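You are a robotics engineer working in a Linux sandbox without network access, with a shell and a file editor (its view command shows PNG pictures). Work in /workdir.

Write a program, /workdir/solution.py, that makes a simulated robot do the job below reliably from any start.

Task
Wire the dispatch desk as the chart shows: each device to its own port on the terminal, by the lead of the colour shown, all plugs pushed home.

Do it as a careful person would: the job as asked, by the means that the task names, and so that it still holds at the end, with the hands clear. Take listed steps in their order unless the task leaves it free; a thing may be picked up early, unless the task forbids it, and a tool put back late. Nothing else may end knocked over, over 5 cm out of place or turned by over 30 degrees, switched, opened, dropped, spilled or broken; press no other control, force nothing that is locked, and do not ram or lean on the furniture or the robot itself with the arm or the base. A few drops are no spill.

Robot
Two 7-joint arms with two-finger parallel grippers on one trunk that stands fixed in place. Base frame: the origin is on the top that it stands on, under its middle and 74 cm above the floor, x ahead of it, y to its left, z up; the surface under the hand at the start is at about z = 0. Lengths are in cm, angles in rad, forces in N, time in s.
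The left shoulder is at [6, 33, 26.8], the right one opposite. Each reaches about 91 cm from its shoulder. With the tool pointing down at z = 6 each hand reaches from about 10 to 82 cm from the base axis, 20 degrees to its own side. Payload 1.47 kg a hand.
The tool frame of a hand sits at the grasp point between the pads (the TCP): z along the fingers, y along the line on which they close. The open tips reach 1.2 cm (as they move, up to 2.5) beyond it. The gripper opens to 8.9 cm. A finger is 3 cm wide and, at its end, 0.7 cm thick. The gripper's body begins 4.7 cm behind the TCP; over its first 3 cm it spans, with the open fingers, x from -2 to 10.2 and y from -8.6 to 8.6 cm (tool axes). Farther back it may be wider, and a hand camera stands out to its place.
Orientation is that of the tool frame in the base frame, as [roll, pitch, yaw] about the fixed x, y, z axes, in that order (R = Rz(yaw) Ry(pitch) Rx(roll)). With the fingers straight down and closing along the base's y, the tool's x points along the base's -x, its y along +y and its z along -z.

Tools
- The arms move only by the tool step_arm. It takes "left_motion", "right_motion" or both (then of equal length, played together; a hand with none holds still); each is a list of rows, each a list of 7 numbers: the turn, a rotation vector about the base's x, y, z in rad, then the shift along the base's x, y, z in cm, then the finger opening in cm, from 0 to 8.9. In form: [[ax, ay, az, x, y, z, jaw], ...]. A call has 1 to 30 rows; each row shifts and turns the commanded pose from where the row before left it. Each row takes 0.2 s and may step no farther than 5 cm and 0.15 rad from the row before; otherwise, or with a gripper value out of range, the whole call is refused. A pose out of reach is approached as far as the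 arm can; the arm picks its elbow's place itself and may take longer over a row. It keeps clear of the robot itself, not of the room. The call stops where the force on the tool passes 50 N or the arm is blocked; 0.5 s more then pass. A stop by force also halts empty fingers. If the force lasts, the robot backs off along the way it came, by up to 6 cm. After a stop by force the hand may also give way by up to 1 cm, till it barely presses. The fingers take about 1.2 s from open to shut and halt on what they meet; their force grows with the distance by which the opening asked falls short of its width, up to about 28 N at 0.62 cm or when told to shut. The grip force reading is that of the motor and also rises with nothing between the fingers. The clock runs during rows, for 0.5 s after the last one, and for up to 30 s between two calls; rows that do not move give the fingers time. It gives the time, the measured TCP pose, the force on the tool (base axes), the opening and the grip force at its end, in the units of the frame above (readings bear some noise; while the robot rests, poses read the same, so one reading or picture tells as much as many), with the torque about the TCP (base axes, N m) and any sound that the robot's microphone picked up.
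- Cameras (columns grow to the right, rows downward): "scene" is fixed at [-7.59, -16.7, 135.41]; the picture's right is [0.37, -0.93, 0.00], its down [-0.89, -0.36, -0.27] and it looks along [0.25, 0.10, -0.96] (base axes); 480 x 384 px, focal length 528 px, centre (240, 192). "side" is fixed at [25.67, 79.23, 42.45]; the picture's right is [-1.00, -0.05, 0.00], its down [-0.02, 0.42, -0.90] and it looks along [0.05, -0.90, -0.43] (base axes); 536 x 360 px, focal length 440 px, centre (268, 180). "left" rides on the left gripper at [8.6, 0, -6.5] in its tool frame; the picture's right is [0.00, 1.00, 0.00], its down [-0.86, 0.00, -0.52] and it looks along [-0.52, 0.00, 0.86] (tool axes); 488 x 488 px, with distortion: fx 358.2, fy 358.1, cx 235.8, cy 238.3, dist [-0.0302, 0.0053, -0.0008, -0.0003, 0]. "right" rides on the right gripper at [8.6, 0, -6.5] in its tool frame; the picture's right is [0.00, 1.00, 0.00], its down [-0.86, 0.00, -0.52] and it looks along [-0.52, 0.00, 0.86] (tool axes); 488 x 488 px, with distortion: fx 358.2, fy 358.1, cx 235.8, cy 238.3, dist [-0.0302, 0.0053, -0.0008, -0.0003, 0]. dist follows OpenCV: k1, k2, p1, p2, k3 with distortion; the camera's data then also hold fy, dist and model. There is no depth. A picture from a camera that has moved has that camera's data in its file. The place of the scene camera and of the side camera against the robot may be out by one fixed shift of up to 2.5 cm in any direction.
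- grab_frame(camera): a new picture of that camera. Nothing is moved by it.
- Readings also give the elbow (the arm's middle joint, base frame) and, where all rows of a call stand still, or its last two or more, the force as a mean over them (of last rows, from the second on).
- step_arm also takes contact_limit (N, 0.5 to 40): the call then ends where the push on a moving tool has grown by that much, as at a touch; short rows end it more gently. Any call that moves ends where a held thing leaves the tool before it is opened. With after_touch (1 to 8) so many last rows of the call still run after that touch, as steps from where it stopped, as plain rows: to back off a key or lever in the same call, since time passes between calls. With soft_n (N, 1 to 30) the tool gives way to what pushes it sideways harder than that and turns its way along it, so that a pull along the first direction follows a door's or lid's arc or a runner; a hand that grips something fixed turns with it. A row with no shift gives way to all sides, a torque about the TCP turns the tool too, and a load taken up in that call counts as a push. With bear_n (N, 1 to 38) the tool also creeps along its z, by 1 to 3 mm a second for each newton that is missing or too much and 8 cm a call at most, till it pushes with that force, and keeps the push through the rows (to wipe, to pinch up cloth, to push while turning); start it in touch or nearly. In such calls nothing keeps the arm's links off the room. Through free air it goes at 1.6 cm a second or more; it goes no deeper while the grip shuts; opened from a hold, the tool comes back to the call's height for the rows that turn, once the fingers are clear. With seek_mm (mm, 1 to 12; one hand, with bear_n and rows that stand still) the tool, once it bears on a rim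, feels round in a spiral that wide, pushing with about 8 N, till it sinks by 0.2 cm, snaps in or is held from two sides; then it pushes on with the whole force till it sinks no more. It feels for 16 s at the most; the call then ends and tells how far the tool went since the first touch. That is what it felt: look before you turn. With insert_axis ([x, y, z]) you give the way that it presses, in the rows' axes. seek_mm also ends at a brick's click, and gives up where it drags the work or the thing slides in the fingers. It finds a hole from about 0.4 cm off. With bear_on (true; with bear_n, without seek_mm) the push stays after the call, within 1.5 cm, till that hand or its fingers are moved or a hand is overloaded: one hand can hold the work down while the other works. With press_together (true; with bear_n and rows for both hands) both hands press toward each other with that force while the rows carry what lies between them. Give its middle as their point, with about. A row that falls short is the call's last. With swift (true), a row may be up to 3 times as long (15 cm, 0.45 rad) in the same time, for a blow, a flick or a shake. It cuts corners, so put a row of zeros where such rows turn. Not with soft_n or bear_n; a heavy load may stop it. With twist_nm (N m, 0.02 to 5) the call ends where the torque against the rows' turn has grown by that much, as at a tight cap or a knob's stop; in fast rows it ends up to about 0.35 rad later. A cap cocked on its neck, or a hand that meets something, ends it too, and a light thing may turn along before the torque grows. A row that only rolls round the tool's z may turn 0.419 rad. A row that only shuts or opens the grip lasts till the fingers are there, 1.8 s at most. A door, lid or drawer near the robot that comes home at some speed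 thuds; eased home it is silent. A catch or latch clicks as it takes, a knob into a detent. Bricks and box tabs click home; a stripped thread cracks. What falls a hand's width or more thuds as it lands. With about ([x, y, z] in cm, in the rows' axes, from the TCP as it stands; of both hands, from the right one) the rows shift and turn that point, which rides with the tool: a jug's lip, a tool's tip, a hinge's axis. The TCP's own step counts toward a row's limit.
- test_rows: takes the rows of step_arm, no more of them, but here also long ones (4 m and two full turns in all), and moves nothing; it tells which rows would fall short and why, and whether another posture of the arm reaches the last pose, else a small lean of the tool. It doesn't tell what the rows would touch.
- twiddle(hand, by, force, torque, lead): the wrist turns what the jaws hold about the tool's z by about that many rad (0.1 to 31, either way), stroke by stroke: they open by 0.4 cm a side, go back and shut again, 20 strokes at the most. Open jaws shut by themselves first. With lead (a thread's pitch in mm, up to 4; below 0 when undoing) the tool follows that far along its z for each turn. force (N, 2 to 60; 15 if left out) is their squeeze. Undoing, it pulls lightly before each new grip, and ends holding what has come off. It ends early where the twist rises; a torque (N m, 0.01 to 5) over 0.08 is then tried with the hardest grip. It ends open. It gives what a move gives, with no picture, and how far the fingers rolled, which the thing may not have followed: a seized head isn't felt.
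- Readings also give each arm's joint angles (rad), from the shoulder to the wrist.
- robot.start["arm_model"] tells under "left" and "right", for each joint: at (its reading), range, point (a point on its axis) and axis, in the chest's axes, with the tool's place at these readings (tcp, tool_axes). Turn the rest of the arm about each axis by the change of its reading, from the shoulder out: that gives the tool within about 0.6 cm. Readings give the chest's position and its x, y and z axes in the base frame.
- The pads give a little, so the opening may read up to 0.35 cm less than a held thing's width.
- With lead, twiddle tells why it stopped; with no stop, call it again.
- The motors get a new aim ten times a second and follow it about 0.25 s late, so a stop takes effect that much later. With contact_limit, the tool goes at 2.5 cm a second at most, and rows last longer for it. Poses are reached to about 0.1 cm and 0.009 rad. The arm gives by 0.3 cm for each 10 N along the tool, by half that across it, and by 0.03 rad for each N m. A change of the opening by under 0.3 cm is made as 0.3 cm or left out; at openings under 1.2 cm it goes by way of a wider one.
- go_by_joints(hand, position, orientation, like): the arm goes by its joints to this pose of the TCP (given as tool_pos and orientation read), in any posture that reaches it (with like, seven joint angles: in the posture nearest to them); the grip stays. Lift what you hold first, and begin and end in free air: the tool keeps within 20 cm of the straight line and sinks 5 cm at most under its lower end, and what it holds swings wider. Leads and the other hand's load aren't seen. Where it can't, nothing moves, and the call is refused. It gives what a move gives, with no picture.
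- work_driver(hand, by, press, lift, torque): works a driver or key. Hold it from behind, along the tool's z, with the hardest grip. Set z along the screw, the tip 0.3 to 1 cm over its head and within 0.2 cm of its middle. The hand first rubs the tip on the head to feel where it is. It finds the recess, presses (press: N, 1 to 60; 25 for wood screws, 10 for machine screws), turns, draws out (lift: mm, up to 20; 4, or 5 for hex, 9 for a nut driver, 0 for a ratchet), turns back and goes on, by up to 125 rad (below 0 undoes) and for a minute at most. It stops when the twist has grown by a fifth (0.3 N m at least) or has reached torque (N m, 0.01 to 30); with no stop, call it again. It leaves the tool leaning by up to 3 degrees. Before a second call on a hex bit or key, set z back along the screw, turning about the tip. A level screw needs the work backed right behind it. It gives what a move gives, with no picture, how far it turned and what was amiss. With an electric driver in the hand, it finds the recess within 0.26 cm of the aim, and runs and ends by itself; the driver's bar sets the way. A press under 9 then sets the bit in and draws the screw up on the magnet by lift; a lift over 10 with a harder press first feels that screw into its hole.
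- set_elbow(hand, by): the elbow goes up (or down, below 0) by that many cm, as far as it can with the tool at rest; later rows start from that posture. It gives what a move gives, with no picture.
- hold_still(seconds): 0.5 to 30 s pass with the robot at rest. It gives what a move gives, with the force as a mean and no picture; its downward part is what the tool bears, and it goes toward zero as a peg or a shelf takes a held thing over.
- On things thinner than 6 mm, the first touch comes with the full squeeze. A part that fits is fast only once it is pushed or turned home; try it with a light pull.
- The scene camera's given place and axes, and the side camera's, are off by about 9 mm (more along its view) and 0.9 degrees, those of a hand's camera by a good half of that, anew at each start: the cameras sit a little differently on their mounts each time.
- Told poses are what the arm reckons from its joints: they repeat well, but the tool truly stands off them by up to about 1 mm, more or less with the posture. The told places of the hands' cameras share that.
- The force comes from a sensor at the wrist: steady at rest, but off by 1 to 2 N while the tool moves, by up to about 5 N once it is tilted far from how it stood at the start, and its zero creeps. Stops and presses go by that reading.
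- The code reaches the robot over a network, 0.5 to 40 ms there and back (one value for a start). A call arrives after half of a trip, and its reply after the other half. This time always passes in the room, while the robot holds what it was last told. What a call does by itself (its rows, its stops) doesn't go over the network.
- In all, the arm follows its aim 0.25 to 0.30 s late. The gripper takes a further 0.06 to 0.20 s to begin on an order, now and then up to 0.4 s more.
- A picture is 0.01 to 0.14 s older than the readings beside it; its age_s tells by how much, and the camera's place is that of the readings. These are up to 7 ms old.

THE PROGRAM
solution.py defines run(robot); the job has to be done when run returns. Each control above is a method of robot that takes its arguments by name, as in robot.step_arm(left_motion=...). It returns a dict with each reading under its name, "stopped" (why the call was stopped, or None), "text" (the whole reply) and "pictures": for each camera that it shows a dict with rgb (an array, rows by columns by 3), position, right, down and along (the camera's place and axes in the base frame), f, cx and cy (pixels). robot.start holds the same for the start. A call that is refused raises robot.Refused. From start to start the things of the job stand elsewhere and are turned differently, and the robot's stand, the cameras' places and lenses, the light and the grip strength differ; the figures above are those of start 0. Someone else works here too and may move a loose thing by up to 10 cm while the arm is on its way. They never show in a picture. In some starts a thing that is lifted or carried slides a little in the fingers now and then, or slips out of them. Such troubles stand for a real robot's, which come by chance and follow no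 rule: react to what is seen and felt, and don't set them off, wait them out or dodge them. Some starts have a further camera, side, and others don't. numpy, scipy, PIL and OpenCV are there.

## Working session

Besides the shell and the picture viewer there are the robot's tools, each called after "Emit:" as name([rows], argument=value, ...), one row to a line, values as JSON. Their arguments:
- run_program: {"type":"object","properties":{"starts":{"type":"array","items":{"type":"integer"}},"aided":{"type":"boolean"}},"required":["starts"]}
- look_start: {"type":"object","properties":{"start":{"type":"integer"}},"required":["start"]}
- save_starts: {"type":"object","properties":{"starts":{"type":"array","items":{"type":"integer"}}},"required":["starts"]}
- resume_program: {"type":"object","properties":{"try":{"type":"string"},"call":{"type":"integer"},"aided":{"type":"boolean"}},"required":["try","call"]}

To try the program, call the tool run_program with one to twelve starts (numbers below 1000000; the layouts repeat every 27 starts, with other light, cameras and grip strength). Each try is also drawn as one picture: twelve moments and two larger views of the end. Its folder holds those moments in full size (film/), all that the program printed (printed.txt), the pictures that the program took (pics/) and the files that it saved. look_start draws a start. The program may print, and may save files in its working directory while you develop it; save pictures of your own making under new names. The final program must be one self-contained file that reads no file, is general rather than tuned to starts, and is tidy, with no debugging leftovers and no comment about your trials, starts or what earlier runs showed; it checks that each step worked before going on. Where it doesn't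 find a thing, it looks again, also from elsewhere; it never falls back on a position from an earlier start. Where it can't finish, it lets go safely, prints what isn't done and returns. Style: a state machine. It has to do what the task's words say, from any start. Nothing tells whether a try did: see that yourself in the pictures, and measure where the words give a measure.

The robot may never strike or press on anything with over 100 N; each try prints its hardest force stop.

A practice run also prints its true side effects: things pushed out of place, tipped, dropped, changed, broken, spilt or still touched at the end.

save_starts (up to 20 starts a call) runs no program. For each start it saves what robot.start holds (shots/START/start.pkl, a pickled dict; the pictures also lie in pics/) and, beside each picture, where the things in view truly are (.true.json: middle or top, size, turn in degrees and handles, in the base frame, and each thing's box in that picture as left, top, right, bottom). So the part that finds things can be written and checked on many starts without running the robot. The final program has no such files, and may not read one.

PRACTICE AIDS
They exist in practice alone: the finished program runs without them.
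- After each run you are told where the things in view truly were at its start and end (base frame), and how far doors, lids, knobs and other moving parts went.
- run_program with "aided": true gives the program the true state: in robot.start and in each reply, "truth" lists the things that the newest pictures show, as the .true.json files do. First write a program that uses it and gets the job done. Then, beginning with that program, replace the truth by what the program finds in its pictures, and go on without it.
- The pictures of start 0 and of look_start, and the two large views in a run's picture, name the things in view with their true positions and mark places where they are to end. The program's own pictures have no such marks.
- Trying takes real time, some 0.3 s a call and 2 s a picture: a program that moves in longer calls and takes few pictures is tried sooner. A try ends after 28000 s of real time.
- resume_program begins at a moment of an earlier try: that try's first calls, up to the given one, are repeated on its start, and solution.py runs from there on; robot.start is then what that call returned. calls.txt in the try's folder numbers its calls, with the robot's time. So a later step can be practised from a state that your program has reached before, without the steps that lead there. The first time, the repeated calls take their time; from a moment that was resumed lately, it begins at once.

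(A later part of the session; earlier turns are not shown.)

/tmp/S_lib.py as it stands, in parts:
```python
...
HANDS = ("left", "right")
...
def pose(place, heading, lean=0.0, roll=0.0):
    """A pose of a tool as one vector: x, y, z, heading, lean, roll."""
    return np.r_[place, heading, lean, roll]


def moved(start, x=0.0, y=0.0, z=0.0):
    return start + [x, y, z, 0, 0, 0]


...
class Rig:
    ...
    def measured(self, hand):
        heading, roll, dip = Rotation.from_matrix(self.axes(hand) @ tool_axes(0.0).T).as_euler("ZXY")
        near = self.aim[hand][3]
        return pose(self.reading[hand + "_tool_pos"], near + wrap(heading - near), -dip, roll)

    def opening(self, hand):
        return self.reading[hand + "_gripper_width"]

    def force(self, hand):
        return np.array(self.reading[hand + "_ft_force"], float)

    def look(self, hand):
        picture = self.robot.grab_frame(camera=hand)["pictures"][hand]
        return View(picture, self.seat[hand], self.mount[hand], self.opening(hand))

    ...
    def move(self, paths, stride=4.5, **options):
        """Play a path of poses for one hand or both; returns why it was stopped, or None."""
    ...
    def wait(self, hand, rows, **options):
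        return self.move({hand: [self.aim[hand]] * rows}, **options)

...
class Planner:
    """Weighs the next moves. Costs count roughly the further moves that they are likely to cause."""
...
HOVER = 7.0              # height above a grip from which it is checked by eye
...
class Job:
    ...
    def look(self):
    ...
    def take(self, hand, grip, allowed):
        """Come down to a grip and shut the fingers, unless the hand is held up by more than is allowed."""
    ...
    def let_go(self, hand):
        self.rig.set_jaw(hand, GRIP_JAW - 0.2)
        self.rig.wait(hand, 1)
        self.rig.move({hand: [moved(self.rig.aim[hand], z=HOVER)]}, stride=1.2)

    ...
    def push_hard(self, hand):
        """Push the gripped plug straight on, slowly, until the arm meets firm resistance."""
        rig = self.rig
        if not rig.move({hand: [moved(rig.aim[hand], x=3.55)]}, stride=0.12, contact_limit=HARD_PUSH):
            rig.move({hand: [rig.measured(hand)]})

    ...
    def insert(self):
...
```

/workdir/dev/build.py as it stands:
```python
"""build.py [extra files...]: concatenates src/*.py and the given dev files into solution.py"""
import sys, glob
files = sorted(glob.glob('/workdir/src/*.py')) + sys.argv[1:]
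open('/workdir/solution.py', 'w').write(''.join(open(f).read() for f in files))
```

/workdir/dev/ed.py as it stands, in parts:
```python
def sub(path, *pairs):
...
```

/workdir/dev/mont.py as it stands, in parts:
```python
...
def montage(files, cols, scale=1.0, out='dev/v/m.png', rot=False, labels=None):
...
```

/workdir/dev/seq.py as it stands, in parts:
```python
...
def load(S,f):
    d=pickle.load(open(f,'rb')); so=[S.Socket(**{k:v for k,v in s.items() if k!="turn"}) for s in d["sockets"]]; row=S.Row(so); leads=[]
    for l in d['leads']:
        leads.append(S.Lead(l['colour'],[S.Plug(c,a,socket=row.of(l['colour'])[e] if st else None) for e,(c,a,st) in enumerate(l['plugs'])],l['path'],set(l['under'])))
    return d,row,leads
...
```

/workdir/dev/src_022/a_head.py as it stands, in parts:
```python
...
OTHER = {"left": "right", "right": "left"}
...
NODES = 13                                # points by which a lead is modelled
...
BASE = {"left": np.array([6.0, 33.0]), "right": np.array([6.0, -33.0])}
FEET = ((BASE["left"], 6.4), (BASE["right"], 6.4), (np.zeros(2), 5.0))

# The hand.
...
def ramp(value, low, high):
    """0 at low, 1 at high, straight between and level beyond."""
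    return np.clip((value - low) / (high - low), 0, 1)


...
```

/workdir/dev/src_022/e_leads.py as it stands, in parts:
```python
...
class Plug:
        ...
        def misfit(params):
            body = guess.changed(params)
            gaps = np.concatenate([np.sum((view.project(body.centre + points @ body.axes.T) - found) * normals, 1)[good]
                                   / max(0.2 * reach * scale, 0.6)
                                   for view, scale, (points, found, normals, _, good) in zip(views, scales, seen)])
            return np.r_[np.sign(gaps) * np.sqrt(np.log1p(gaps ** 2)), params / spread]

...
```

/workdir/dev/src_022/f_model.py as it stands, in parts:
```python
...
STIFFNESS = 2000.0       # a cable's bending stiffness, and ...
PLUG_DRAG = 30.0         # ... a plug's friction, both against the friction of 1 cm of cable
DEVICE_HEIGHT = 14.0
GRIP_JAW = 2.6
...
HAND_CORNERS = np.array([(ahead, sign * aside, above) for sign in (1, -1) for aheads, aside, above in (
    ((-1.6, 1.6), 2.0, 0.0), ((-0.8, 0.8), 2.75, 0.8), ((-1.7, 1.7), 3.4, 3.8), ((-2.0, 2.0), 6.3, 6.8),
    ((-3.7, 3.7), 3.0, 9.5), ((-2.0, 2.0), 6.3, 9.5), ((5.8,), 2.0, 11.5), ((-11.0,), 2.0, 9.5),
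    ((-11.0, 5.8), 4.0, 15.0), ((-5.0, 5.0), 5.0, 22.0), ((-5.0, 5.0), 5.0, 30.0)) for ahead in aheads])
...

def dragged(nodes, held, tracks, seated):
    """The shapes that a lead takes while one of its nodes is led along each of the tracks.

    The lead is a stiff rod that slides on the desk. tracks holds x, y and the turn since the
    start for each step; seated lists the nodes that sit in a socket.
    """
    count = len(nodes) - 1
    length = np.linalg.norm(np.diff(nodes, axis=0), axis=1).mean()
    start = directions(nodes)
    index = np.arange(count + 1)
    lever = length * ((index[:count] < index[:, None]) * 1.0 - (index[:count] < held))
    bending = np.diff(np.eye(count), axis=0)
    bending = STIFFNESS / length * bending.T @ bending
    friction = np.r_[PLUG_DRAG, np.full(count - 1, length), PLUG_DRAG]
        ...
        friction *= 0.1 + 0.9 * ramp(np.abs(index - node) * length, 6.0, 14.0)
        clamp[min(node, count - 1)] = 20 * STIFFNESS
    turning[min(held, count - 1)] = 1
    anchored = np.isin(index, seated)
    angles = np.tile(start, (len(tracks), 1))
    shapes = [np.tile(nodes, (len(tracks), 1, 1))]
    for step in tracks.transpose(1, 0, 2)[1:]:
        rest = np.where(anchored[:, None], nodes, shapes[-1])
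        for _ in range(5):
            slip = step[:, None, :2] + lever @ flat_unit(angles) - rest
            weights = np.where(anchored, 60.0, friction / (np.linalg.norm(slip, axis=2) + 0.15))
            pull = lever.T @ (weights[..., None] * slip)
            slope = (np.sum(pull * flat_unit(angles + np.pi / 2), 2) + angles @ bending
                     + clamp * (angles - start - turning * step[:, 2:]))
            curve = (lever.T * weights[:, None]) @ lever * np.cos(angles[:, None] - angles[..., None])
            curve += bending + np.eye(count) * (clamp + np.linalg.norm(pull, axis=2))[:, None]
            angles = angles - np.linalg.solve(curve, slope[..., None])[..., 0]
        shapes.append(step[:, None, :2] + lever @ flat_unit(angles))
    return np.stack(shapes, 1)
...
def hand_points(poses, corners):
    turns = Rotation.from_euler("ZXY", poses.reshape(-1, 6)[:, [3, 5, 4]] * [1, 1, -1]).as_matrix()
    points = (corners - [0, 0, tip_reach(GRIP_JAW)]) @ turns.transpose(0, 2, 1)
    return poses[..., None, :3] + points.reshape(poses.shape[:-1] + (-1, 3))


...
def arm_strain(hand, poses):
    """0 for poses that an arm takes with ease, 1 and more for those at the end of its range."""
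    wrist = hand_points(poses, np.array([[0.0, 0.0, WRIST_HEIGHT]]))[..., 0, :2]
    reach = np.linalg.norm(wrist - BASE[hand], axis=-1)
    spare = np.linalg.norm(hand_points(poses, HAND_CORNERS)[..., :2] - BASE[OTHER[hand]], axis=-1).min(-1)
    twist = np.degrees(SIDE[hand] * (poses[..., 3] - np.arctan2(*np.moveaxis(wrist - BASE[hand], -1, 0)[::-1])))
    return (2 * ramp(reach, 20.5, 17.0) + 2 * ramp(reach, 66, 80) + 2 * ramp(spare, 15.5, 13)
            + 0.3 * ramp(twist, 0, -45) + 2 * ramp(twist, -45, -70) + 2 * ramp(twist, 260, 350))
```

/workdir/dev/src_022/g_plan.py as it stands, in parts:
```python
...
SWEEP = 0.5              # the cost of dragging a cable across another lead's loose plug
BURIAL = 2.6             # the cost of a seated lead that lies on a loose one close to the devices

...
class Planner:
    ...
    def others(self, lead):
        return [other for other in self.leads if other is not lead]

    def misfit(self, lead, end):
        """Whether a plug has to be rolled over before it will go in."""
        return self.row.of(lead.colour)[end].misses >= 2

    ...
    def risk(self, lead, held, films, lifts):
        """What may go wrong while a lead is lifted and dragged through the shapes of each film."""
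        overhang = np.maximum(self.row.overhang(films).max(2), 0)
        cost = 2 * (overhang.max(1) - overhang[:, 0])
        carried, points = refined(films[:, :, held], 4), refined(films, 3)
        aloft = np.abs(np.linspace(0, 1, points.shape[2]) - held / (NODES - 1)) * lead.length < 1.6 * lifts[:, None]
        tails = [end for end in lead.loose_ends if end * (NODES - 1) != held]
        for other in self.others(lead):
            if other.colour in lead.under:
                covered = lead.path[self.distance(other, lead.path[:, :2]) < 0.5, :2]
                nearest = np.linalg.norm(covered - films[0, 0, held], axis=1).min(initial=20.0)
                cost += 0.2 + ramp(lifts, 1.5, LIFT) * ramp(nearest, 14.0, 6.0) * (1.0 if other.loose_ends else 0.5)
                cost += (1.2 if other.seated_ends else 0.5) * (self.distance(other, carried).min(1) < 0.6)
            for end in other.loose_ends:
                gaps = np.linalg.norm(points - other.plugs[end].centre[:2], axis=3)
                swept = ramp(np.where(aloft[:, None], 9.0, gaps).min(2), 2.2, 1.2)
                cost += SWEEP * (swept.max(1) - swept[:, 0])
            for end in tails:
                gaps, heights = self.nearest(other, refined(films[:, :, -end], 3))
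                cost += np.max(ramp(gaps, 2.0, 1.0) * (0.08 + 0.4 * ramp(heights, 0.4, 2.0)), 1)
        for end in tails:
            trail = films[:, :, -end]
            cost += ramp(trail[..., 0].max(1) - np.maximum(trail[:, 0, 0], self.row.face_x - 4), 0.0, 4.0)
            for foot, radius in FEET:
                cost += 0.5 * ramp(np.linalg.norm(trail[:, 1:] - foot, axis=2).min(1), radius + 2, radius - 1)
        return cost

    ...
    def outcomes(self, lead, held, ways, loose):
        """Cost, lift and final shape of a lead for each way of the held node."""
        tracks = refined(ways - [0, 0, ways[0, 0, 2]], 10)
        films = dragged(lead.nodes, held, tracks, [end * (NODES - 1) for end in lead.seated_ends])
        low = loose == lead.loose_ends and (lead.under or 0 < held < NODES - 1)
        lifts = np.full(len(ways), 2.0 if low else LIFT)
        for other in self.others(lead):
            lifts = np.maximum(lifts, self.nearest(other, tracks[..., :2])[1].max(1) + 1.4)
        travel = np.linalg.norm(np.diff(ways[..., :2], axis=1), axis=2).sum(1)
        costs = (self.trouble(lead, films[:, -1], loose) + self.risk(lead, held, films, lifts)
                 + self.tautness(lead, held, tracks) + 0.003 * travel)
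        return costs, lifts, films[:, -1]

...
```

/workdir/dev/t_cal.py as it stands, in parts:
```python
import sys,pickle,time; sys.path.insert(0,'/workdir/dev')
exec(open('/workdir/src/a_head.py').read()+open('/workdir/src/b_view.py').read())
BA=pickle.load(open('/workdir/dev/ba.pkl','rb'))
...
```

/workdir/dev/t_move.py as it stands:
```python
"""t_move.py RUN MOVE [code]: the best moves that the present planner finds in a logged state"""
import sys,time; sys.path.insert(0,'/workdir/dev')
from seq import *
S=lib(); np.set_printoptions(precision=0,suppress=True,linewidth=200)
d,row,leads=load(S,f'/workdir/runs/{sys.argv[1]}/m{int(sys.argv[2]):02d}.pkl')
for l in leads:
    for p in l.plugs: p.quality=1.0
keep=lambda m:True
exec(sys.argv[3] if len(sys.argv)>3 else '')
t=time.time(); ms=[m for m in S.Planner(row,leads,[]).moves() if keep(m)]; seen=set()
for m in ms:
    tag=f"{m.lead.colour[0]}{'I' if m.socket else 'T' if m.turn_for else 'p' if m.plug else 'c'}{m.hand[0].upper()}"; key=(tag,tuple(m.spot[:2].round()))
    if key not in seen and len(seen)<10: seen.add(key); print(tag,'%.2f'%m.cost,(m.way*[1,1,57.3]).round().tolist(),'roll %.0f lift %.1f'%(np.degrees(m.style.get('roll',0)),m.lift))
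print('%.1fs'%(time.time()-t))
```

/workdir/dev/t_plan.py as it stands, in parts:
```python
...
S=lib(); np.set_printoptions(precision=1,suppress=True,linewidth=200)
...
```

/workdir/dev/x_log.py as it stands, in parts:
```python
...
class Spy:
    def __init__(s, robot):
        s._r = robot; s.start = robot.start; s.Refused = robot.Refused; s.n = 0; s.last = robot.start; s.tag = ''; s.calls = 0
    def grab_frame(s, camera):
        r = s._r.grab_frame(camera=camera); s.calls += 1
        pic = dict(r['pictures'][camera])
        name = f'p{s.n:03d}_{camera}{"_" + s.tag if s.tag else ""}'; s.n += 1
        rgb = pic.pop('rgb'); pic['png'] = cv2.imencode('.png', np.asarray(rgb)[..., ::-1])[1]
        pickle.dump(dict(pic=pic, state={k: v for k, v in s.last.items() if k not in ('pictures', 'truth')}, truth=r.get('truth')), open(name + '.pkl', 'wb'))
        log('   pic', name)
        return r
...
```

View /workdir/dev/v/m.png

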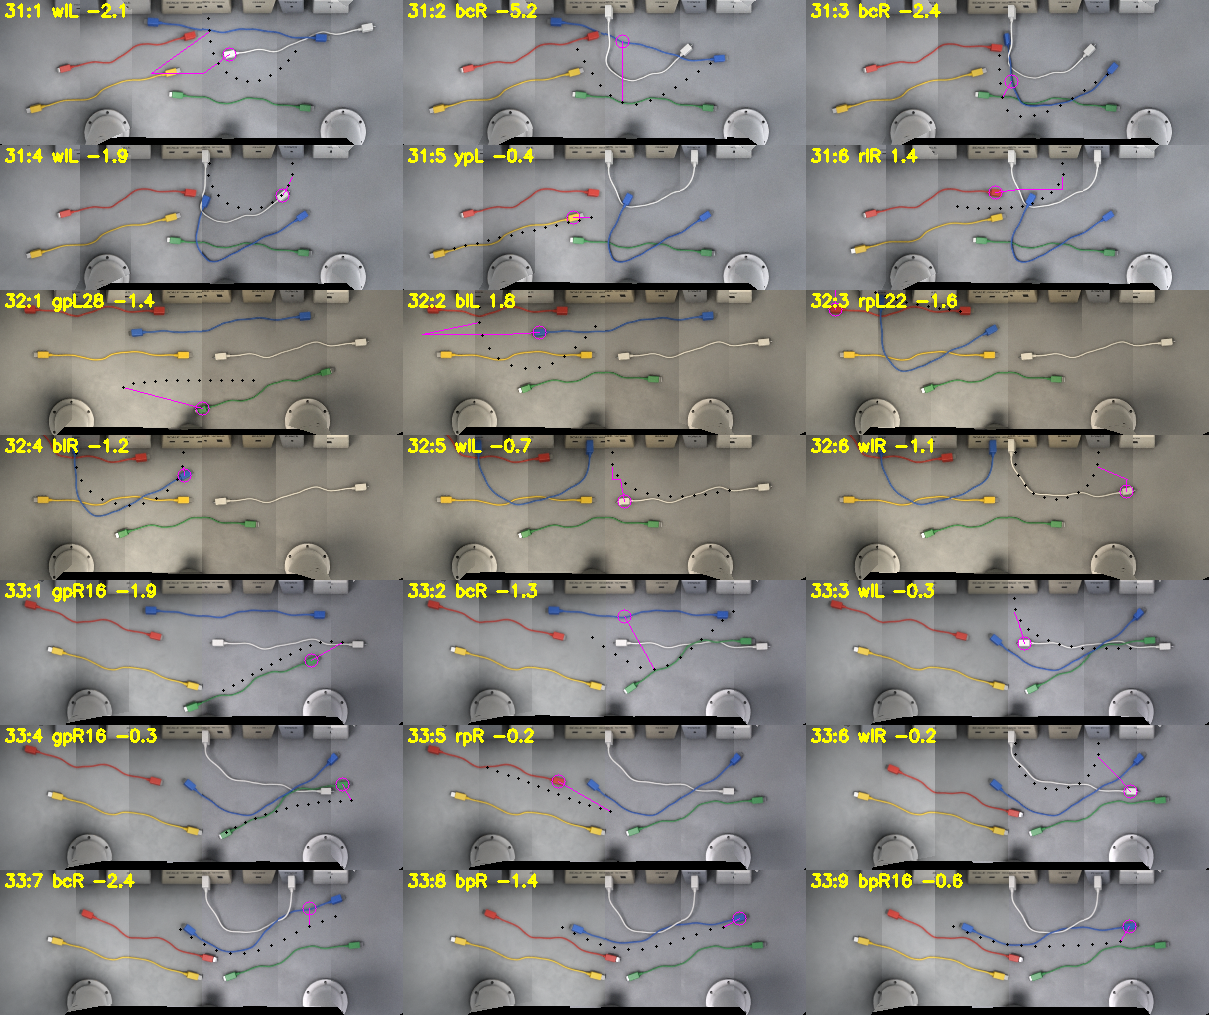

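```bash
cd /workdir && for a in "022_start31 1" "022_start32 2" "022_start33 3" "022_start45 2"; do echo "== $a"; python3 dev/t_move.py $a | head -6; done; cat dev/t_plan.py dev/mock.sh
```

```text
== 022_start31 1
wIL -2.07 [[27.0, -1.0, 101.0], [22.0, 6.0, 101.0], [22.0, 20.0, 61.0], [34.0, 4.0, 0.0]] roll 0 lift 5.0
wcR -1.22 [[29.0, -11.0, -92.0], [19.0, -11.0, -121.0]] roll 0 lift 2.0
wcR -1.08 [[28.0, -14.0, -80.0], [18.0, -14.0, -109.0]] roll 0 lift 2.0
wIR -1.02 [[27.0, -1.0, 101.0], [22.0, 6.0, 101.0], [22.0, 20.0, 61.0], [34.0, 4.0, 0.0]] roll 0 lift 5.0
wcR -0.89 [[29.0, -8.0, -83.0], [19.0, -8.0, -112.0]] roll 0 lift 2.0
wcL -0.89 [[29.0, -8.0, 97.0], [19.0, -8.0, 68.0]] roll 0 lift 2.0
== 022_start32 2
bIL 1.77 [[31.0, 15.0, 97.0], [30.0, 25.0, 97.0], [30.0, 48.0, 58.0], [34.0, 32.0, 0.0]] roll 0 lift 5.0
wIL 2.36 [[24.0, -9.0, 97.0], [30.0, -8.0, 97.0], [30.0, -6.0, 58.0], [34.0, -6.0, 0.0]] roll 0 lift 5.0
bpR 2.37 [[31.0, 15.0, -83.0], [28.0, 19.0, -83.0]] roll 0 lift 5.0
bpL 2.37 [[31.0, 15.0, 97.0], [28.0, 19.0, 97.0]] roll 0 lift 5.0
rpL 2.41 [[37.0, 45.0, 90.0], [27.0, 45.0, 61.0]] roll -16 lift 5.0
ypR 2.53 [[25.0, 2.0, -91.0], [22.0, -3.0, -91.0]] roll 0 lift 5.0
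== 022_start33 3
wIL -0.30 [[25.0, -3.0, 90.0], [28.0, -2.0, 60.0], [31.0, -2.0, 30.0], [34.0, -1.0, 0.0]] roll 0 lift 5.0
rpR -0.25 [[27.0, 14.0, -103.0], [18.0, -0.0, -103.0]] roll 0 lift 5.0
rpL -0.25 [[27.0, 14.0, 77.0], [18.0, -0.0, 77.0]] roll 0 lift 5.0
wIR -0.04 [[25.0, -3.0, 90.0], [28.0, -2.0, 60.0], [31.0, -2.0, 30.0], [34.0, -1.0, 0.0]] roll 0 lift 5.0
rIR 1.14 [[27.0, 14.0, -103.0], [22.0, 4.0, -103.0], [22.0, -22.0, -62.0], [34.0, -14.0, 0.0]] roll 0 lift 5.0
rpL 2.24 [[35.0, 49.0, 73.0], [25.0, 49.0, 102.0]] roll 0 lift 5.0
== 022_start45 2
wIR -1.00 [[31.0, -37.0, -85.0], [30.0, -39.0, -85.0], [30.0, -45.0, -51.0], [34.0, -29.0, 0.0]] roll 0 lift 5.0
ypR -0.60 [[33.0, 10.0, -75.0], [21.0, -12.0, -75.0]] roll 16 lift 5.0
wIL -0.24 [[24.0, 1.0, 103.0], [18.0, 2.0, 103.0], [18.0, 2.0, 62.0], [34.0, -6.0, 0.0]] roll 0 lift 5.0
wIR 0.30 [[24.0, 1.0, 103.0], [18.0, 2.0, 103.0], [18.0, 2.0, 62.0], [34.0, -6.0, 0.0]] roll 0 lift 5.0
bcR 2.16 [[28.0, -5.0, -85.0], [18.0, -5.0, -114.0]] roll 0 lift 2.0
bcL 2.16 [[28.0, -5.0, 95.0], [18.0, -5.0, 66.0]] roll 0 lift 2.0
import sys,time; sys.path.insert(0,'dev')
from data import *
S=lib(); np.set_printoptions(precision=1,suppress=True,linewidth=200)
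LAY=pickle.load(open('dev/lay.pkl','rb'))
def plot(row,leads,mv=None,res=0.3):
    im=np.full((int(44/res),int(130/res),3),90,np.uint8); px=lambda p:(int((row.middle+65-p[1])/res),int((43-p[0])/res))
    cv2.rectangle(im,px((39,row.span[1])),px((43,row.span[0])),(160,160,160),-1)
    for f,r in S.FEET: cv2.circle(im,px(f),int(r/res),(200,200,200),1)
    for l in sorted(leads,key=lambda l:-len(l.under)):
        cv2.polylines(im,[np.array([px(p) for p in l.path])],False,COL[l.colour],1,cv2.LINE_AA)
        for p in l.plugs: cv2.line(im,px(p.centre-1.2*p.axes[:,0]),px(p.centre+1.2*p.axes[:,0]),COL[l.colour],4)
    if mv is not None:
        cv2.polylines(im,[np.array([px(p) for p in mv.way])],False,(255,0,255),1)
        cv2.polylines(im,[np.array([px(p) for p in mv.shape])],False,(0,0,0),1)
    return im
def apply(row,leads,mv):
    l=mv.lead; sh=mv.shape.copy(); plugs=[]
    for e in (0,1):
        d=sh[0]-sh[1] if e==0 else sh[-1]-sh[-2]
        p=l.plugs[e] if l.plugs[e].socket else S.Plug(np.r_[sh[-e],0.8],S.spin('z',np.arctan2(d[1],d[0])),1.0)
        if mv.socket is row.of(l.colour)[e]:
            p=S.seated_plug(mv.socket); w=np.clip(1-np.abs(np.arange(13)-12*e)/7,0,1); sh+=w[:,None]*(p.centre[:2]-sh[-e])
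        plugs.append(p)
    path=S.resampled(sh,0.25); run=.25*np.arange(len(path)); h=np.full(len(path),.2)
    for p,d in zip(plugs,(run,run[::-1])): h=np.maximum(h,p.centre[2]*np.exp(-(d/10)**2))
    old=l; l=S.Lead(l.colour,plugs,np.c_[path,h],l.under); leads[[x is old for x in leads].index(True)]=l
    for o in leads:
        if o is l: continue
        cross=S.cKDTree(o.path[:,:2]).query(path)[0].min()<0.4
        if not cross: l.under.discard(o.colour); o.under.discard(l.colour)
        elif o.colour not in l.under: o.under.add(l.colour)
def buried(leads):
    n=''
    for l in leads:
        for o in leads:
            if l.loose_ends and o.seated_ends and o.colour in l.under:
                c=l.path[S.cKDTree(o.path[:,:2]).query(l.path[:,:2])[0]<0.5]
                if len(c): n+='*' if c[:,0].max()>28 else '.'
    return n
if __name__=='__main__':
    ims=[]; tot=bur=0
    for i in map(int,sys.argv[1:]):
        row,leads=LAY[i]; out=[]; t=time.time(); sb=[]
        for k in range(24):
            ms=S.Planner(row,leads,sb).moves()
            if not ms: break
            m=ms[0]; ims.append(plot(row,leads,m)); apply(row,leads,m); b=buried(leads); tot+=1; bur+=b.count('*')
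            if not m.socket: sb.append(S.Setback(m,0.2,False))
            out.append(f"{m.lead.colour[0]}{'I' if m.socket else 'p' if m.plug else 'c'}{abs(round(np.degrees(m.style.get('roll',0)))) or ''}{'(%.1f)'%m.cost if m.cost>0.3 else ''}{b}")
        ims.append(plot(row,leads)); print(i,' '.join(out),'%.0fs'%(time.time()-t),flush=True)
    print('moves',tot,'buried',bur)
    montage(ims[:40],4,1.0,'dev/v/m.png',labels=range(99))
export OMP_NUM_THREADS=1 OPENBLAS_NUM_THREADS=1; cd /workdir; (python3 dev/t_plan.py 0 1 2 3 4 5 6 7 8 > /tmp/a.txt 2>&1 &  python3 dev/t_plan.py 9 10 11 12 13 14 15 16 17 > /tmp/b.txt 2>&1; wait); cat /tmp/a.txt /tmp/b.txt
```

```bash
cd /workdir && cat dev/mk_resume.py dev/x_res.py dev/ed.py && cat src/d_sockets.py | sed -n 1,60p && grep -n "class Lead" -A48 src/e_leads.py && sed -n 400,416p runs/022_start47/calls.txt | cut -c1-150
```

```text
"""mk_resume.py RUN MOVE maxmoves 'python code using job': builds a solution.py that resumes before that move's plan"""
import sys,pickle,re,os,numpy as np
run='/workdir/runs/'+sys.argv[1]; k=int(sys.argv[2]); d=pickle.load(open(f'{run}/m{k:02d}.pkl','rb')); m=pickle.load(open(run+'/mounts.pkl','rb'))
call=int(re.search(rf'MOVE {k} .* call (\d+)',open(run+'/log.txt').read()).group(1))
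calls=[l.split() for l in open(run+'/calls.txt') if l[0].isdigit()]
call=max(int(c[0]) for c in calls if int(c[0])<=call and c[-1]=='grab_frame')
so=[{**{k:v for k,v in s.items() if k!='turn'},'place':s['place'].tolist(),'kind':str(s['kind']),'filled':bool(s['filled']),'snapped':bool(s['snapped']),'misses':int(s.get('misses',0))} for s in d['sockets']]
code=sys.argv[4] if len(sys.argv)>4 else 'pass'
open('/workdir/dev/x_res.py','w').write(f'''
PLAN_LIMIT = {int(sys.argv[3])+1}
def _resume(job):
    job.rig.mount = {{h: np.array(v) for h, v in { {h:m[h].tolist() for h in ('left','right')} }.items()}}
    pickle.dump(dict(job.rig.mount), open('mounts.pkl', 'wb'))
    job.row = Row([Socket(**{{**s, 'place': np.array(s['place'])}}) for s in {so}])
    exec({code!r}, {{**globals(), 'job': job}})
    state = State.LOOK
    while state:
        state = getattr(job, state.value)()
Job.run = _resume
''')
os.system('python3 /workdir/dev/build.py /workdir/dev/x_log.py /workdir/dev/x_run.py /workdir/dev/x_res.py'); print('resume at call',call)

PLAN_LIMIT = 5
def _resume(job):
    job.rig.mount = {h: np.array(v) for h, v in {'left': [0.28607341565726135, 0.2885918068232846, -0.2511391241836084, -0.0005689272541376538, 0.005200064838962663, 0.0010845487867547192], 'right': [-0.15910679131834563, 0.09462480367634957, 0.10472293069650288, -0.0008048755687988512, 0.005045639756414091, -0.0019572887844854325]}.items()}
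    pickle.dump(dict(job.rig.mount), open('mounts.pkl', 'wb'))
    job.row = Row([Socket(**{**s, 'place': np.array(s['place'])}) for s in [{'place': [39.00695834757559, 31.469686343237857, 3.331576390564443], 'kind': 'slot', 'colour': 'blue', 'filled': False, 'snapped': False, 'presses': 0, 'misses': 0}, {'place': [39.00695834757559, 17.001232433489733, 3.3552683721482754], 'kind': 'slot', 'colour': 'green', 'filled': True, 'snapped': True, 'presses': 0, 'misses': 0}, {'place': [39.00695834757559, 5.190781439159309, 3.3478140670061123], 'kind': 'slot', 'colour': 'green', 'filled': True, 'snapped': True, 'presses': 0, 'misses': 0}, {'place': [39.00695834757559, 1.5887244462308487, 3.3260433401167386], 'kind': 'slot', 'colour': 'blue', 'filled': False, 'snapped': False, 'presses': 0, 'misses': 0}, {'place': [39.00695834757559, -2.0144080045639523, 3.327812854051591], 'kind': 'slot', 'colour': 'red', 'filled': False, 'snapped': False, 'presses': 0, 'misses': 0}, {'place': [39.00695834757559, -5.613298318175804, 3.330352017581463], 'kind': 'round', 'colour': 'white', 'filled': False, 'snapped': False, 'presses': 0, 'misses': 0}, {'place': [39.00695834757559, -9.222889003095197, 3.3110191552713513], 'kind': 'jack', 'colour': 'yellow', 'filled': True, 'snapped': True, 'presses': 0, 'misses': 0}, {'place': [39.00695834757559, -19.058389179605747, 3.3126695592701445], 'kind': 'slot', 'colour': 'red', 'filled': True, 'snapped': True, 'presses': 0, 'misses': 0}, {'place': [39.00695834757559, -29.049440221133423, 3.3352164930105204], 'kind': 'round', 'colour': 'white', 'filled': False, 'snapped': False, 'presses': 0, 'misses': 0}, {'place': [39.00695834757559, -39.56606423205299, 3.331071366220712], 'kind': 'jack', 'colour': 'yellow', 'filled': True, 'snapped': True, 'presses': 0,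 'misses': 0}]])
    exec("\nfor s in job.row.of('red'): s.misses = 2\n_m = Planner.moves\nPlanner.moves = lambda s, _m=_m: [m for m in _m(s) if m.lead.colour == 'red']\n", {**globals(), 'job': job})
    state = State.LOOK
    while state:
        state = getattr(job, state.value)()
Job.run = _resume
def sub(path, *pairs):
    path='/workdir/'+path; s=open(path).read()
    for a,b in pairs:
        if isinstance(a,tuple):
            i=s.index(a[0]); j=s.index(a[1],i) if a[1] else len(s); s=s[:i]+b+s[j:]
        else:
            assert a in s,(path,a); s=s.replace(a,b)
    open(path,'w').write(s)


# ------------------------------------------------------------------------------------ sockets

@dataclass(eq=False)
class Socket:
    place: np.ndarray
    kind: str
    colour: str = ""
    filled: bool = False
    snapped: bool = False
    presses: int = 0
    misses: int = 0          # how often its plug would not go in since it was last turned over
    turns: tuple = (1, -1)   # the ways in which its plug may be rolled next


@dataclass
class Row:
    """The row of devices, known by its sockets from left to right."""
    sockets: list

    @property
    def face_x(self):
        return np.median([socket.place[0] for socket in self.sockets])

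    @property
    def span(self):
        return self.sockets[-1].place[1] - 6.0, self.sockets[0].place[1] + 7.0

    @property
    def middle(self):
        return np.mean(self.span)

    def overhang(self, points):
        """How far points lie outside the part of the desk on which a lead is safe from the edges."""
        return np.max([self.span[0] - 7 - points[..., 1], points[..., 1] - self.span[1] - 10, 8 - points[..., 0]], 0)

    def of(self, colour):
        return [socket for socket in self.sockets if socket.colour == colour]


def socket_sightings(view, face_x, middle_y, half_span):
    """Dark openings of a socket's size on the devices' fronts, as (point, kind, contrast)."""
    cell = 0.04
    ys, zs = np.arange(middle_y - half_span, middle_y + half_span, cell), np.arange(1.0, 6.5, cell)
    grid = np.stack(np.broadcast_arrays(face_x, ys[None], zs[:, None]), -1)
    grey = view.warp(view.rgb.astype(np.float32).mean(2), grid)
    shade = np.log(grey + 15)
    scores = []
    for kind, (width, height) in SOCKET_SIZE.items():
        inner = 0.6 if kind == "round" else 0.8
        size = [int(inner * side / cell) // 2 * 2 + 1 for side in (width, height)]
        inside = cv2.blur(shade, size)
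        spread = np.sqrt(np.maximum(cv2.blur(shade ** 2, size) - inside ** 2, 0))
        beside, above = cv2.blur(shade, (5, size[1])), cv2.blur(shade, (size[0], 5))
        across, up = int((width / 2 + 0.22) / cell), int((height / 2 + 0.22) / cell)
        around = np.min([np.roll(beside, across, 1), np.roll(beside, -across, 1),
                         np.roll(above, up, 0), np.roll(above, -up, 0)], 0)
        scores.append(around - inside - spread)
    usable = cv2.erode(view.warp(view.clear_of_fingers(), grid), np.ones((37, 49)), borderValue=0)
191:class Lead:
192-    """A lead as seen: the plugs for its left and right socket, the way between them, and what lies on it."""
193-    colour: str
194-    plugs: list
195-    path: np.ndarray
196-    under: set = field(default_factory=set)
197-
198-    @property
199-    def loose_ends(self):
200-        return [end for end in (0, 1) if self.plugs[end].socket is None]
201-
202-    @property
203-    def seated_ends(self):
204-        return [end for end in (0, 1) if self.plugs[end].socket is not None]
205-
206-    @property
207-    def length(self):
208-        return np.linalg.norm(np.diff(self.path, axis=0), axis=1).sum()
209-
210-    @cached_property
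211-    def nodes(self):
212-        return resampled(self.path[:, :2], count=NODES)
213-
214-    @cached_property
215-    def solid(self):
216-        """Points all along the cable and round the plugs' bodies."""
217-        rim = np.array([(along, aside, 0.6) for along in np.linspace(-1.3, 2.3, 7) for aside in (-0.6, 0.6)])
218-        return np.vstack([self.path, *(plug.centre + rim @ plug.axes.T for plug in self.plugs)])
219-
220-
221-def cable_offset(view, colour, spot):
222-    """The sideways shift that brings a spot (x, y, heading) onto the cable, or None if none is near."""
223-    across = np.arange(-1.0, 1.01, 0.1)
224-    points = (np.r_[spot[:2], 0.3] + np.linspace(-1.2, 1.2, 9)[:, None, None] * unit(spot[2])
225-              + across[:, None] * unit(spot[2] + np.pi / 2))
226-    shown = sample(colour_maps(view)[colour], view.project(points))
227-    if np.mean(shown.max(1) > 0.4) < 0.7:
228-        return None
229-    return np.average(across, weights=shown.sum(0)) * unit(spot[2] + np.pi / 2)
230-
231-
232-class DeskMap:
233-    """The desk top from above, pieced together from views, as one map for each colour."""
234-
235-    CELL = 0.1
236-
237-    def __init__(self, views, row):
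238-        self.views = views
239-        self.origin = np.array([-8.0, row.middle - 75.0])
400 741.7 s step_arm
401 743.7 s step_arm
402 743.7 s grab_frame
403 745.9 s step_arm
404 758.7 s step_arm
405 763.6 s step_arm
406 765.1 s step_arm
407 765.9 s step_arm
408 767.7 s step_arm
409 768.9 s step_arm
410 771.7 s go_by_joints
411 774.5 s go_by_joints
412 775.7 s step_arm
413 775.7 s grab_frame
414 777.0 s step_arm
415 780.9 s step_arm
416 782.1 s step_arm
```

```bash
cd /workdir && cat > /tmp/e.py <<'E'
import sys; sys.path.insert(0,'/workdir/dev')
from ed import sub
sub('src/a_head.py',
("FEET = ((BASE[\"left\"], 6.4), (BASE[\"right\"], 6.4), (np.zeros(2), 5.0))\n",
 "FEET = ((BASE[\"left\"], 6.4), (BASE[\"right\"], 6.4), (np.zeros(2), 5.0))\n"
 "SHOULDER = {\"left\": np.array([9.0, 23.5]), \"right\": np.array([9.0, -23.5])}    # its housing, on a parked arm\n"))
sub('src/f_model.py',
("    spare = np.linalg.norm(hand_points(poses, HAND_CORNERS)[..., :2] - BASE[OTHER[hand]], axis=-1).min(-1)\n",
 "    corners = hand_points(poses, HAND_CORNERS)[..., :2]\n"
 "    spare = np.min([np.linalg.norm(corners - part[OTHER[hand]], axis=-1) for part in (BASE, SHOULDER)], (0, -1))\n"),
("2 * ramp(spare, 15.5, 13)", "2 * ramp(spare, 8.5, 6.5)"),
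("PLUG_DRAG = 30.0         # ... a plug's friction, both against the friction of 1 cm of cable\n",
 "PLUG_DRAG = 30.0         # ... a plug's friction and ...\n"
 "PIN_DRAG = 150.0         # ... the friction under a seated lead, all against the friction of 1 cm of cable\n"),
("def dragged(nodes, held, tracks, seated):", "def dragged(nodes, held, tracks, seated, pins):"),
("    start for each step; seated lists the nodes that sit in a socket.\n",
 "    start for each step; seated lists the nodes that sit in a socket; pins is a tree of the\n    points at which other leads press it down.\n"),
("        for _ in range(5):\n", "        drag = friction + PIN_DRAG * ramp(pins.query(rest, distance_upper_bound=length)[0], length, 0.0)\n        for _ in range(5):\n"),
("60.0, friction / (np", "60.0, drag / (np"))
sub('src/g_plan.py',
("        films = dragged(lead.nodes, held, tracks, [end * (NODES - 1) for end in lead.seated_ends])\n",
 "        pins = [other.path[other.path[:, 2] < 0.7, :2] for other in self.covers(lead)]\n"
 "        films = dragged(lead.nodes, held, tracks, [end * (NODES - 1) for end in lead.seated_ends],\n"
 "                        cKDTree(np.vstack([np.empty((0, 2)), *pins])))\n"),
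("    def misfit(self, lead, end):", "    def covers(self, lead):\n        \"\"\"The seated leads that lie on a lead.\"\"\"\n        return [other for other in self.others(lead) if other.colour in lead.under and other.seated_ends]\n\n    def misfit(self, lead, end):"),
("                cost += np.max(ramp(gaps, 2.0, 1.0) * (0.08 + 0.4 * ramp(heights, 0.4, 2.0)), 1)\n",
 "                if other in self.covers(lead):\n"
 "                    snag = 0.3 + HOOK * ramp(heights, 2.2, 1.2)\n"
 "                else:\n"
 "                    snag = 0.12 + 0.4 * ramp(heights, 0.4, 2.0)\n"
 "                cost += np.max(ramp(gaps, 2.0, 1.0) * snag, 1)\n"),
("BURIAL = 2.6 ", "HOOK = 1.0               # the cost of drawing a plug through under a seated cable that hangs low\nBURIAL = 2.6 "))
E
python3 /tmp/e.py; sed -n 188,192p src/e_leads.py; cat dev/data.py | head -30; cat dev/mk_lay.py
```

```text
# -------------------------------------------------------------------------------------- leads

@dataclass(eq=False)
class Lead:
    """A lead as seen: the plugs for its left and right socket, the way between them, and what lies on it."""
import sys,os; sys.path.insert(0,'/workdir/dev')
from ld import *
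def mounts(S,run):
    f=run+'/mounts.pkl'
    if os.path.exists(f): return pickle.load(open(f,'rb'))
    m={}
    for h in ('left','right'):
        vs=[view(S,x) for x in sorted(glob.glob(run+f'/p*_{h}_front.pkl'))]
        m[h],q=S.calibrate_mount(vs); m[h+'q']=q
    pickle.dump(m,open(f,'wb')); return m
def views(S,run,tag):
    m=mounts(S,run)
    return [view(S,x,m) for x in sorted(glob.glob(run+f'/p*_{tag}.pkl'))]
RUNS=['/workdir/runs/008_start0']+[f'/workdir/runs/009_start{i}' for i in range(1,13)]
import json
NOSE=dict(yellow=1.3,white=1.0,red=.9,green=.9,blue=.9)
def true_plugs(things,col):
    out=[]
    for t in things:
        if t['name']==col+' plug':
            h=np.radians(t['yaw']+90); out.append((np.array(t['centre'])+(1-NOSE[col])/2*np.array([np.cos(h),np.sin(h),0]),h,t))
    return out
COL=dict(red=(0,0,255),yellow=(0,220,255),green=(0,200,0),blue=(255,80,0),white=(255,255,255))
def draw_desk(S,vs,leads,y0,res=0.1):
    Y,X=np.meshgrid(np.arange(y0+62,y0-62,-res),np.arange(44,2,-res)); P=np.stack([X,Y,np.full_like(Y,.3)],-1)
    best=np.full(Y.shape,1e9); im=np.zeros(Y.shape+(3,),np.uint8)
    for v in vs:
        d=np.where(v.warp(v.clear_of_fingers(),P)>0,np.abs(Y-v.place[1]),1e9); k=d<best; best[k]=d[k]; im[k]=v.warp(v.rgb,P)[k]
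    im=im[...,::-1].copy(); px=lambda p:(int((y0+62-p[1])/res),int((44-p[0])/res))
    for l in leads:
import sys; sys.path.insert(0,'dev')
from seq import *
S=lib(); LAY=pickle.load(open('dev/lay.pkl','rb')); out={}
for i,(row,leads) in (LAY.items() if isinstance(LAY,dict) else enumerate(LAY)): out[i]=(row,leads)
for run in sorted(glob.glob('runs/01[4-9]_*')+glob.glob('runs/0[2-9]?_*')):
    k=int(run.split('start')[1])%27; fs=sorted(glob.glob(run+'/m0[12].pkl'))
    if k in out or not fs: continue
    d,row,leads=load(S,fs[0])
    if len(leads)<5 or any(l.seated_ends for l in leads): continue
    for l in leads:
        for p in l.plugs: p.quality=1.0
    out[k]=(row,leads)
pickle.dump(out,open('dev/lay.pkl','wb')); print(sorted(out))
```

```bash
cd /workdir && python3 dev/mk_lay.py && python3 - <<'E'
import sys; sys.path.insert(0,'/workdir/dev')
from ed import sub
sub('dev/t_plan.py',("LAY=pickle.load(open('dev/lay.pkl','rb'))\n","LAY=pickle.load(open('dev/lay.pkl','rb')); exec(os.environ.get('PATCH',''))\n"),
("    montage(ims[:40],4,1.0,'dev/v/m.png',labels=range(99))","    if len(sys.argv)<4: montage(ims[:40],4,1.0,'dev/v/m.png',labels=range(99))"),
("range(24)","range(30)"))
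E
cat dev/ld.py | head -20
cat > dev/mock.sh <<'E'
# mock.sh name 'patch code'
export OMP_NUM_THREADS=1 OPENBLAS_NUM_THREADS=1 PATCH="$2"; cd /workdir
(python3 dev/t_plan.py $(seq 0 2 26) > /tmp/$1.a 2>&1 &  python3 dev/t_plan.py $(seq 1 2 25) > /tmp/$1.b 2>&1; wait); cat /tmp/$1.a /tmp/$1.b | sort -n > /tmp/$1.txt; grep moves /tmp/$1.txt
E
cat > dev/x_exp.py <<'E'

VARIANT = 'press_axis'
def run(robot):
    spy = Spy(robot); job = Job(spy); rig = job.rig; hand = 'left'; rig.jaw[hand] = 0.0
    def say(t): print(t, rig.measured(hand)[:3].round(2), np.degrees(rig.measured(hand)[3:]).round(1), rig.force(hand), rig.opening(hand), 'SNAP' if 'snap' in rig.heard else ''); return 'snap' in rig.heard
    say('start')
    if VARIANT == 'press_axis':
        rig.wait(hand, 5, bear_n=25, seek_mm=5, insert_axis=[1, 0, 0]); say('seek')
        job.push_hard(hand); say('push')
        job.let_go(hand)
        goal = pose([36.2, -15.55, 3.5], 0.0, np.radians(12))
        rig.move({hand: [moved(goal, z=HOVER)] * 2})
        job.take(hand, goal, 0.3); say('taken')
        for f in (15, 20, 25, 30, 34, 38):
            rig.wait(hand, 8, bear_n=f, insert_axis=[1, 0, 0])
            if say(f'bear {f}'): break
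        rig.look(hand)
E
python3 dev/build.py dev/x_log.py dev/x_exp.py
nohup bash -c "bash dev/mock.sh base ''; bash dev/mock.sh b4 'S.BURIAL=4.0'; bash dev/mock.sh b6 'S.BURIAL=6.0';  bash dev/mock.sh b4r 'S.BURIAL=4.0; S.Planner.depth=lambda s,p: S.ramp(p[...,0],s.row.face_x-18,s.row.face_x-9)'" > /tmp/mock.out 2>&1 &
```

```text
[0, 1, 2, 3, 4, 5, 6, 7, 8, 9, 10, 11, 12, 13, 14, 15, 16, 17, 18, 19, 20, 21, 22, 23, 24, 25, 26]
import sys, glob, pickle, numpy as np, cv2, importlib.util
sys.path.insert(0,'/workdir/dev')
from mont import montage
def lib(extra=()):
    import types
    m = types.ModuleType('S'); sys.modules['S']=m
    src=''.join(open(f).read() for f in sorted(glob.glob('/workdir/src/*.py'))+list(extra))
    open('/tmp/S_lib.py','w').write(src)
    exec(compile(src,'/tmp/S_lib.py','exec'),m.__dict__)
    return m
def rec(f):
    d=pickle.load(open(f,'rb')); p=d['pic']
    if 'png' in p: p['rgb']=cv2.imdecode(p['png'],1)[...,::-1].copy()
    d['hand']='left' if '_left' in f else 'right' if '_right' in f else None
    return d
def bgr(f): return rec(f)['pic']['rgb'][...,::-1].copy()
def view(S,f,mount=None):
    d=rec(f); h=d['hand']
    from scipy.spatial.transform import Rotation as R
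    seat=(np.array(d['pic']['position'])-d['state'][h+'_tool_pos'])@R.from_euler('xyz',d['state'][h+'_orientation']).as_matrix()
```

Emit:
resume_program(try="022_start47", call=403)

```text
start 47: the program crashed; ended at 746 s after 0 calls; force stops 2, the hardest at 50 N; side effects: desk white lead a is still touched; picture: runs/023_start47/film.png
truly, at the start (base frame, cm): blue lead middle [36.0, -18.9, 0.3]; blue plug middle [36.0, 4.5, 0.8], turned 0.0 degrees; blue plug middle [36.0, -42.4, 0.8], turned 180.0 degrees; green lead middle [26.2, -43.7, 0.3]; green plug middle [20.4, -26.7, 0.8], turned 19.0 degrees; green plug middle [32.0, -60.7, 0.8], turned -161.0 degrees; red lead middle [32.3, -1.0, 0.3]; red plug middle [30.0, 16.8, 0.8], turned 9.0 degrees; red plug middle [33.6, -18.9, 0.8], turned -179.0 degrees; white lead middle [32.9, -42.8, 0.3]; white plug middle [26.2, -24.5, 0.8], turned 20.0 degrees; white plug middle [39.5, -61.1, 0.8], turned -160.0 degrees; yellow lead middle [12.3, 2.5, 0.3]; yellow plug middle [10.2, 22.0, 0.8], turned 6.0 degrees; yellow plug middle [14.3, -17.0, 0.8], turned -174.0 degrees; wiring chart middle [63.9, -13.2, 13.3], turned -91.0 degrees
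truly, at the end (base frame, cm): blue lead middle [27.5, 7.1, 1.4]; blue plug middle [37.4, 21.5, 3.4], turned -89.0 degrees; blue plug middle [37.3, -8.3, 3.4], turned -93.0 degrees; green lead middle [28.1, 1.9, 1.8]; green plug middle [37.4, 7.0, 3.4], turned -90.0 degrees; green plug middle [37.4, -4.8, 3.5], turned -90.0 degrees; red lead middle [28.6, -19.8, 1.7]; red plug middle [37.4, -12.0, 3.5], turned -90.0 degrees; red plug middle [37.4, -29.0, 3.4], turned -91.0 degrees; white lead middle [28.4, -26.9, 1.7]; white plug middle [36.5, -15.5, 3.4], turned -90.0 degrees; white plug middle [37.4, -39.0, 3.5], turned -91.0 degrees; yellow lead middle [11.9, 2.5, 0.3]; yellow plug middle [10.2, 22.0, 0.8], turned 6.0 degrees; yellow plug middle [14.4, -17.0, 0.8], turned -175.0 degrees; wiring chart middle [63.9, -13.2, 13.3], turned -91.0 degrees
Traceback (most recent call last):
  File "solution.py", line 1773, in run
    spy = Spy(robot); job = Job(spy); rig = job.rig; hand = 'left'; rig.jaw[hand] = 0.0
                            ~~~^^^^^
  File "solution.py", line 1407, in __init__
    self.rig = Rig(robot)
               ~~~^^^^^^^
  File "solution.py", line 256, in __init__
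    self.seat = {hand: (robot.start["pictures"][hand]["position"] - self.aim[hand][:3]) @ self.axes(hand)
                        ~~~~~~~~~~~~~~~~~~~~~~~^^^^^^
KeyError: 'left'
```

```bash
cd /workdir && cat /tmp/mock.out; python3 - <<'E'
import sys; sys.path.insert(0,'/workdir/dev')
from ed import sub
sub('dev/x_log.py',("s.tag = ''; s.calls = 0\n","s.tag = ''; s.calls = 0\n        if 'left' not in s.start.get('pictures', {}) or 'right' not in s.start['pictures']:\n            s.start = {**s.start, 'pictures': {h: robot.grab_frame(camera=h)['pictures'][h] for h in HANDS}}\n"))
E
python3 dev/build.py dev/x_log.py dev/x_exp.py; ps aux | grep t_plan | head -3
```

```text
moves 181 buried 4
moves 193 buried 1
moves 180 buried 0
moves 193 buried 0
moves 178 buried 0
moves 197 buried 0
moves 179 buried 0
moves 195 buried 0
agent     7587  0.0  0.0   1368   320 ?        D    18:31   0:00 grep t_plan
```

Emit:
resume_program(try="022_start47", call=403)

```text
start 47: the program ran to its end; ended at 775 s after 15 calls; force stops 0; side effects: desk white lead a is still touched; picture: runs/024_start47/film.png
truly, at the start (base frame, cm): blue lead middle [36.0, -18.9, 0.3]; blue plug middle [36.0, 4.5, 0.8], turned 0.0 degrees; blue plug middle [36.0, -42.4, 0.8], turned 180.0 degrees; green lead middle [26.2, -43.7, 0.3]; green plug middle [20.4, -26.7, 0.8], turned 19.0 degrees; green plug middle [32.0, -60.7, 0.8], turned -161.0 degrees; red lead middle [32.3, -1.0, 0.3]; red plug middle [30.0, 16.8, 0.8], turned 9.0 degrees; red plug middle [33.6, -18.9, 0.8], turned -179.0 degrees; white lead middle [32.9, -42.8, 0.3]; white plug middle [26.2, -24.5, 0.8], turned 20.0 degrees; white plug middle [39.5, -61.1, 0.8], turned -160.0 degrees; yellow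 lead middle [12.3, 2.5, 0.3]; yellow plug middle [10.2, 22.0, 0.8], turned 6.0 degrees; yellow plug middle [14.3, -17.0, 0.8], turned -174.0 degrees; wiring chart middle [63.9, -13.2, 13.3], turned -91.0 degrees
truly, at the end (base frame, cm): blue lead middle [27.5, 7.1, 1.4]; blue plug middle [37.3, -8.3, 3.4], turned -93.0 degrees; green lead middle [28.1, 1.9, 1.8]; red lead middle [28.6, -19.8, 1.7]; red plug middle [37.4, -12.0, 3.5], turned -90.0 degrees; red plug middle [37.4, -29.0, 3.4], turned -91.0 degrees; white lead middle [28.8, -26.8, 1.9]; white plug middle [37.4, -15.6, 3.5], turned -90.0 degrees; white plug middle [37.4, -39.0, 3.4], turned -91.0 degrees; yellow lead middle [11.9, 2.5, 0.3]; yellow plug middle [10.2, 22.0, 0.8], turned 6.0 degrees; yellow plug middle [14.4, -17.0, 0.8], turned -175.0 degrees; wiring chart middle [63.9, -13.2, 13.3], turned -91.0 degrees
start [ 35.12 -15.5    5.75] [ 0.  12.1  0. ] [-0.9  0.4 -0.4] 1.73 
seek [ 36.06 -15.65   6.15] [-0.3  3.1  1.2] [-1.5  0.3 -0.1] 1.67 
push [ 36.19 -15.69   6.16] [-0.6  1.2  2.3] [-1.2  0.3 -0.6] 1.73 
taken [ 36.19 -15.55   3.48] [-0.3 12.1  0. ] [-0.9  0.  -0.4] 1.67 
bear 15 [ 36.19 -15.58   3.48] [-0.3 12.   0.2] [-15.4   7.5   5.3] 1.67 
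bear 20 [ 36.2  -15.58   3.47] [-0.4 11.9  0.3] [-20.    8.4   6.6] 1.67 
bear 25 [ 36.59 -15.6    3.43] [-0.4 11.8  0.4] [-25.4  11.6   7.4] 1.67 SNAP
```

```bash
cd /workdir && cat /tmp/b4r.txt | cut -c1-170; for n in base b4 b6 b4r; do echo $n $(grep -o "\." /tmp/$n.txt | wc -l) $(grep -o "([0-9.]*)" /tmp/$n.txt | wc -l) $(grep -o "([2-9]\.[0-9])" /tmp/$n.txt | wc -l); done
```

```text
0 rp16 wc bp28 bp16 wI wI rp28 rI rI bI bI yI(0.3) yI gI gI 43s
moves 179 buried 0
moves 195 buried 0
1 rp22 rp yp16 bI bI gp28 gI wI gI wI yI yI rI rI 41s
2 rp28 bI bI. wI. wI. rI rI gI gI yI(0.7) yI 26s
3 bc wp28 wI wI rI rI yI yI bc gI gI bI bI 34s
4 wI wI rp yp bp bc yI yI rp bI bI rI rI gI gI 38s
5 bp gp28 wI wI yI bc yI rp16(2.2) rc rI bI bI rI gI gI 37s
6 bc wI bp rp wI(0.6) rI(0.3) rI bI(1.2) bI yI(0.7) yI 23s
7 yp bI bI gI gI wp16 rI. rI yI yI wI wI 29s
8 gc wp16 bp22 bp wI bc wI bp rI rI bI bI gI gI yI yI 46s
9 bp16 bp wI wI rp16 rI rI yp22 yI yI bI bI gI gI 35s
10 bI bI. wI. wI. yp16 gI rI. rI gI yI yI 25s
11 wp16 bp28 bc rI rI wp16 gp16 gI(1.1) gI bI(1.4) bI(0.3). wI wI yI(1.6) yI 44s
12 bI bI. wp16. wI. wI. rI. rI. yp gI gI yI(1.4) yI 28s
13 wc yp28 rp bp16 yp bI bI wI wI gI gI rI(1.2) rI yI(1.3) yI 43s
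14 rp22 rp bI bI wI wI yI yI gI rI. rI gI 28s
15 yp16 yc bI bI wI wc wI rI rI yI(0.9) yI gI gI 33s
16 gp22 bc bp16 wp28 wI wI yI rp16 yI rI rI bI bI gI gI 40s
17 wp16 rp16 bI bI gp gI gI rI rI yI(0.5) yI wI wI 35s
18 rp16 bc wI wI yI yI rI rI bI bI gI gI 32s
19 rp28 bI. wI. wI. rI(0.6) bI rI gI gI yI(0.7) yI 26s
20 rc wp wc bp28 rc bI bI gp rI rI wI(1.1) wI gp16 gI gI yI(0.9) yp16(2.1) yI 47s
21 rp28 bp28 rp16 gp16 wp16 bI bI gI gI yI yI rI(0.4) rI wI wI 44s
22 bp28 bp16 wI wI yp16 bp16 yI yI rp bI(0.4) bI gI gI rp22 rI rI 39s
23 wp gp16 bc wI wI(0.4) bp rI rI gI gI yI yI bI bI 35s
24 wp16 yp16 bI bI wI wI rI(0.5) rc rI gI gI yp yI yI 32s
25 bp22 wp bp16 yI yI bp16 rp16 bI bI wI wI rI rI gI gI 42s
26 bp16 rc rp yc gp gI. gI wp bI bI rI rI wI(0.8) wI yI(1.1) yp(2.2) yI 46s
base 202 58 9
b4 134 47 6
b6 103 41 4
b4r 48 28 3
```

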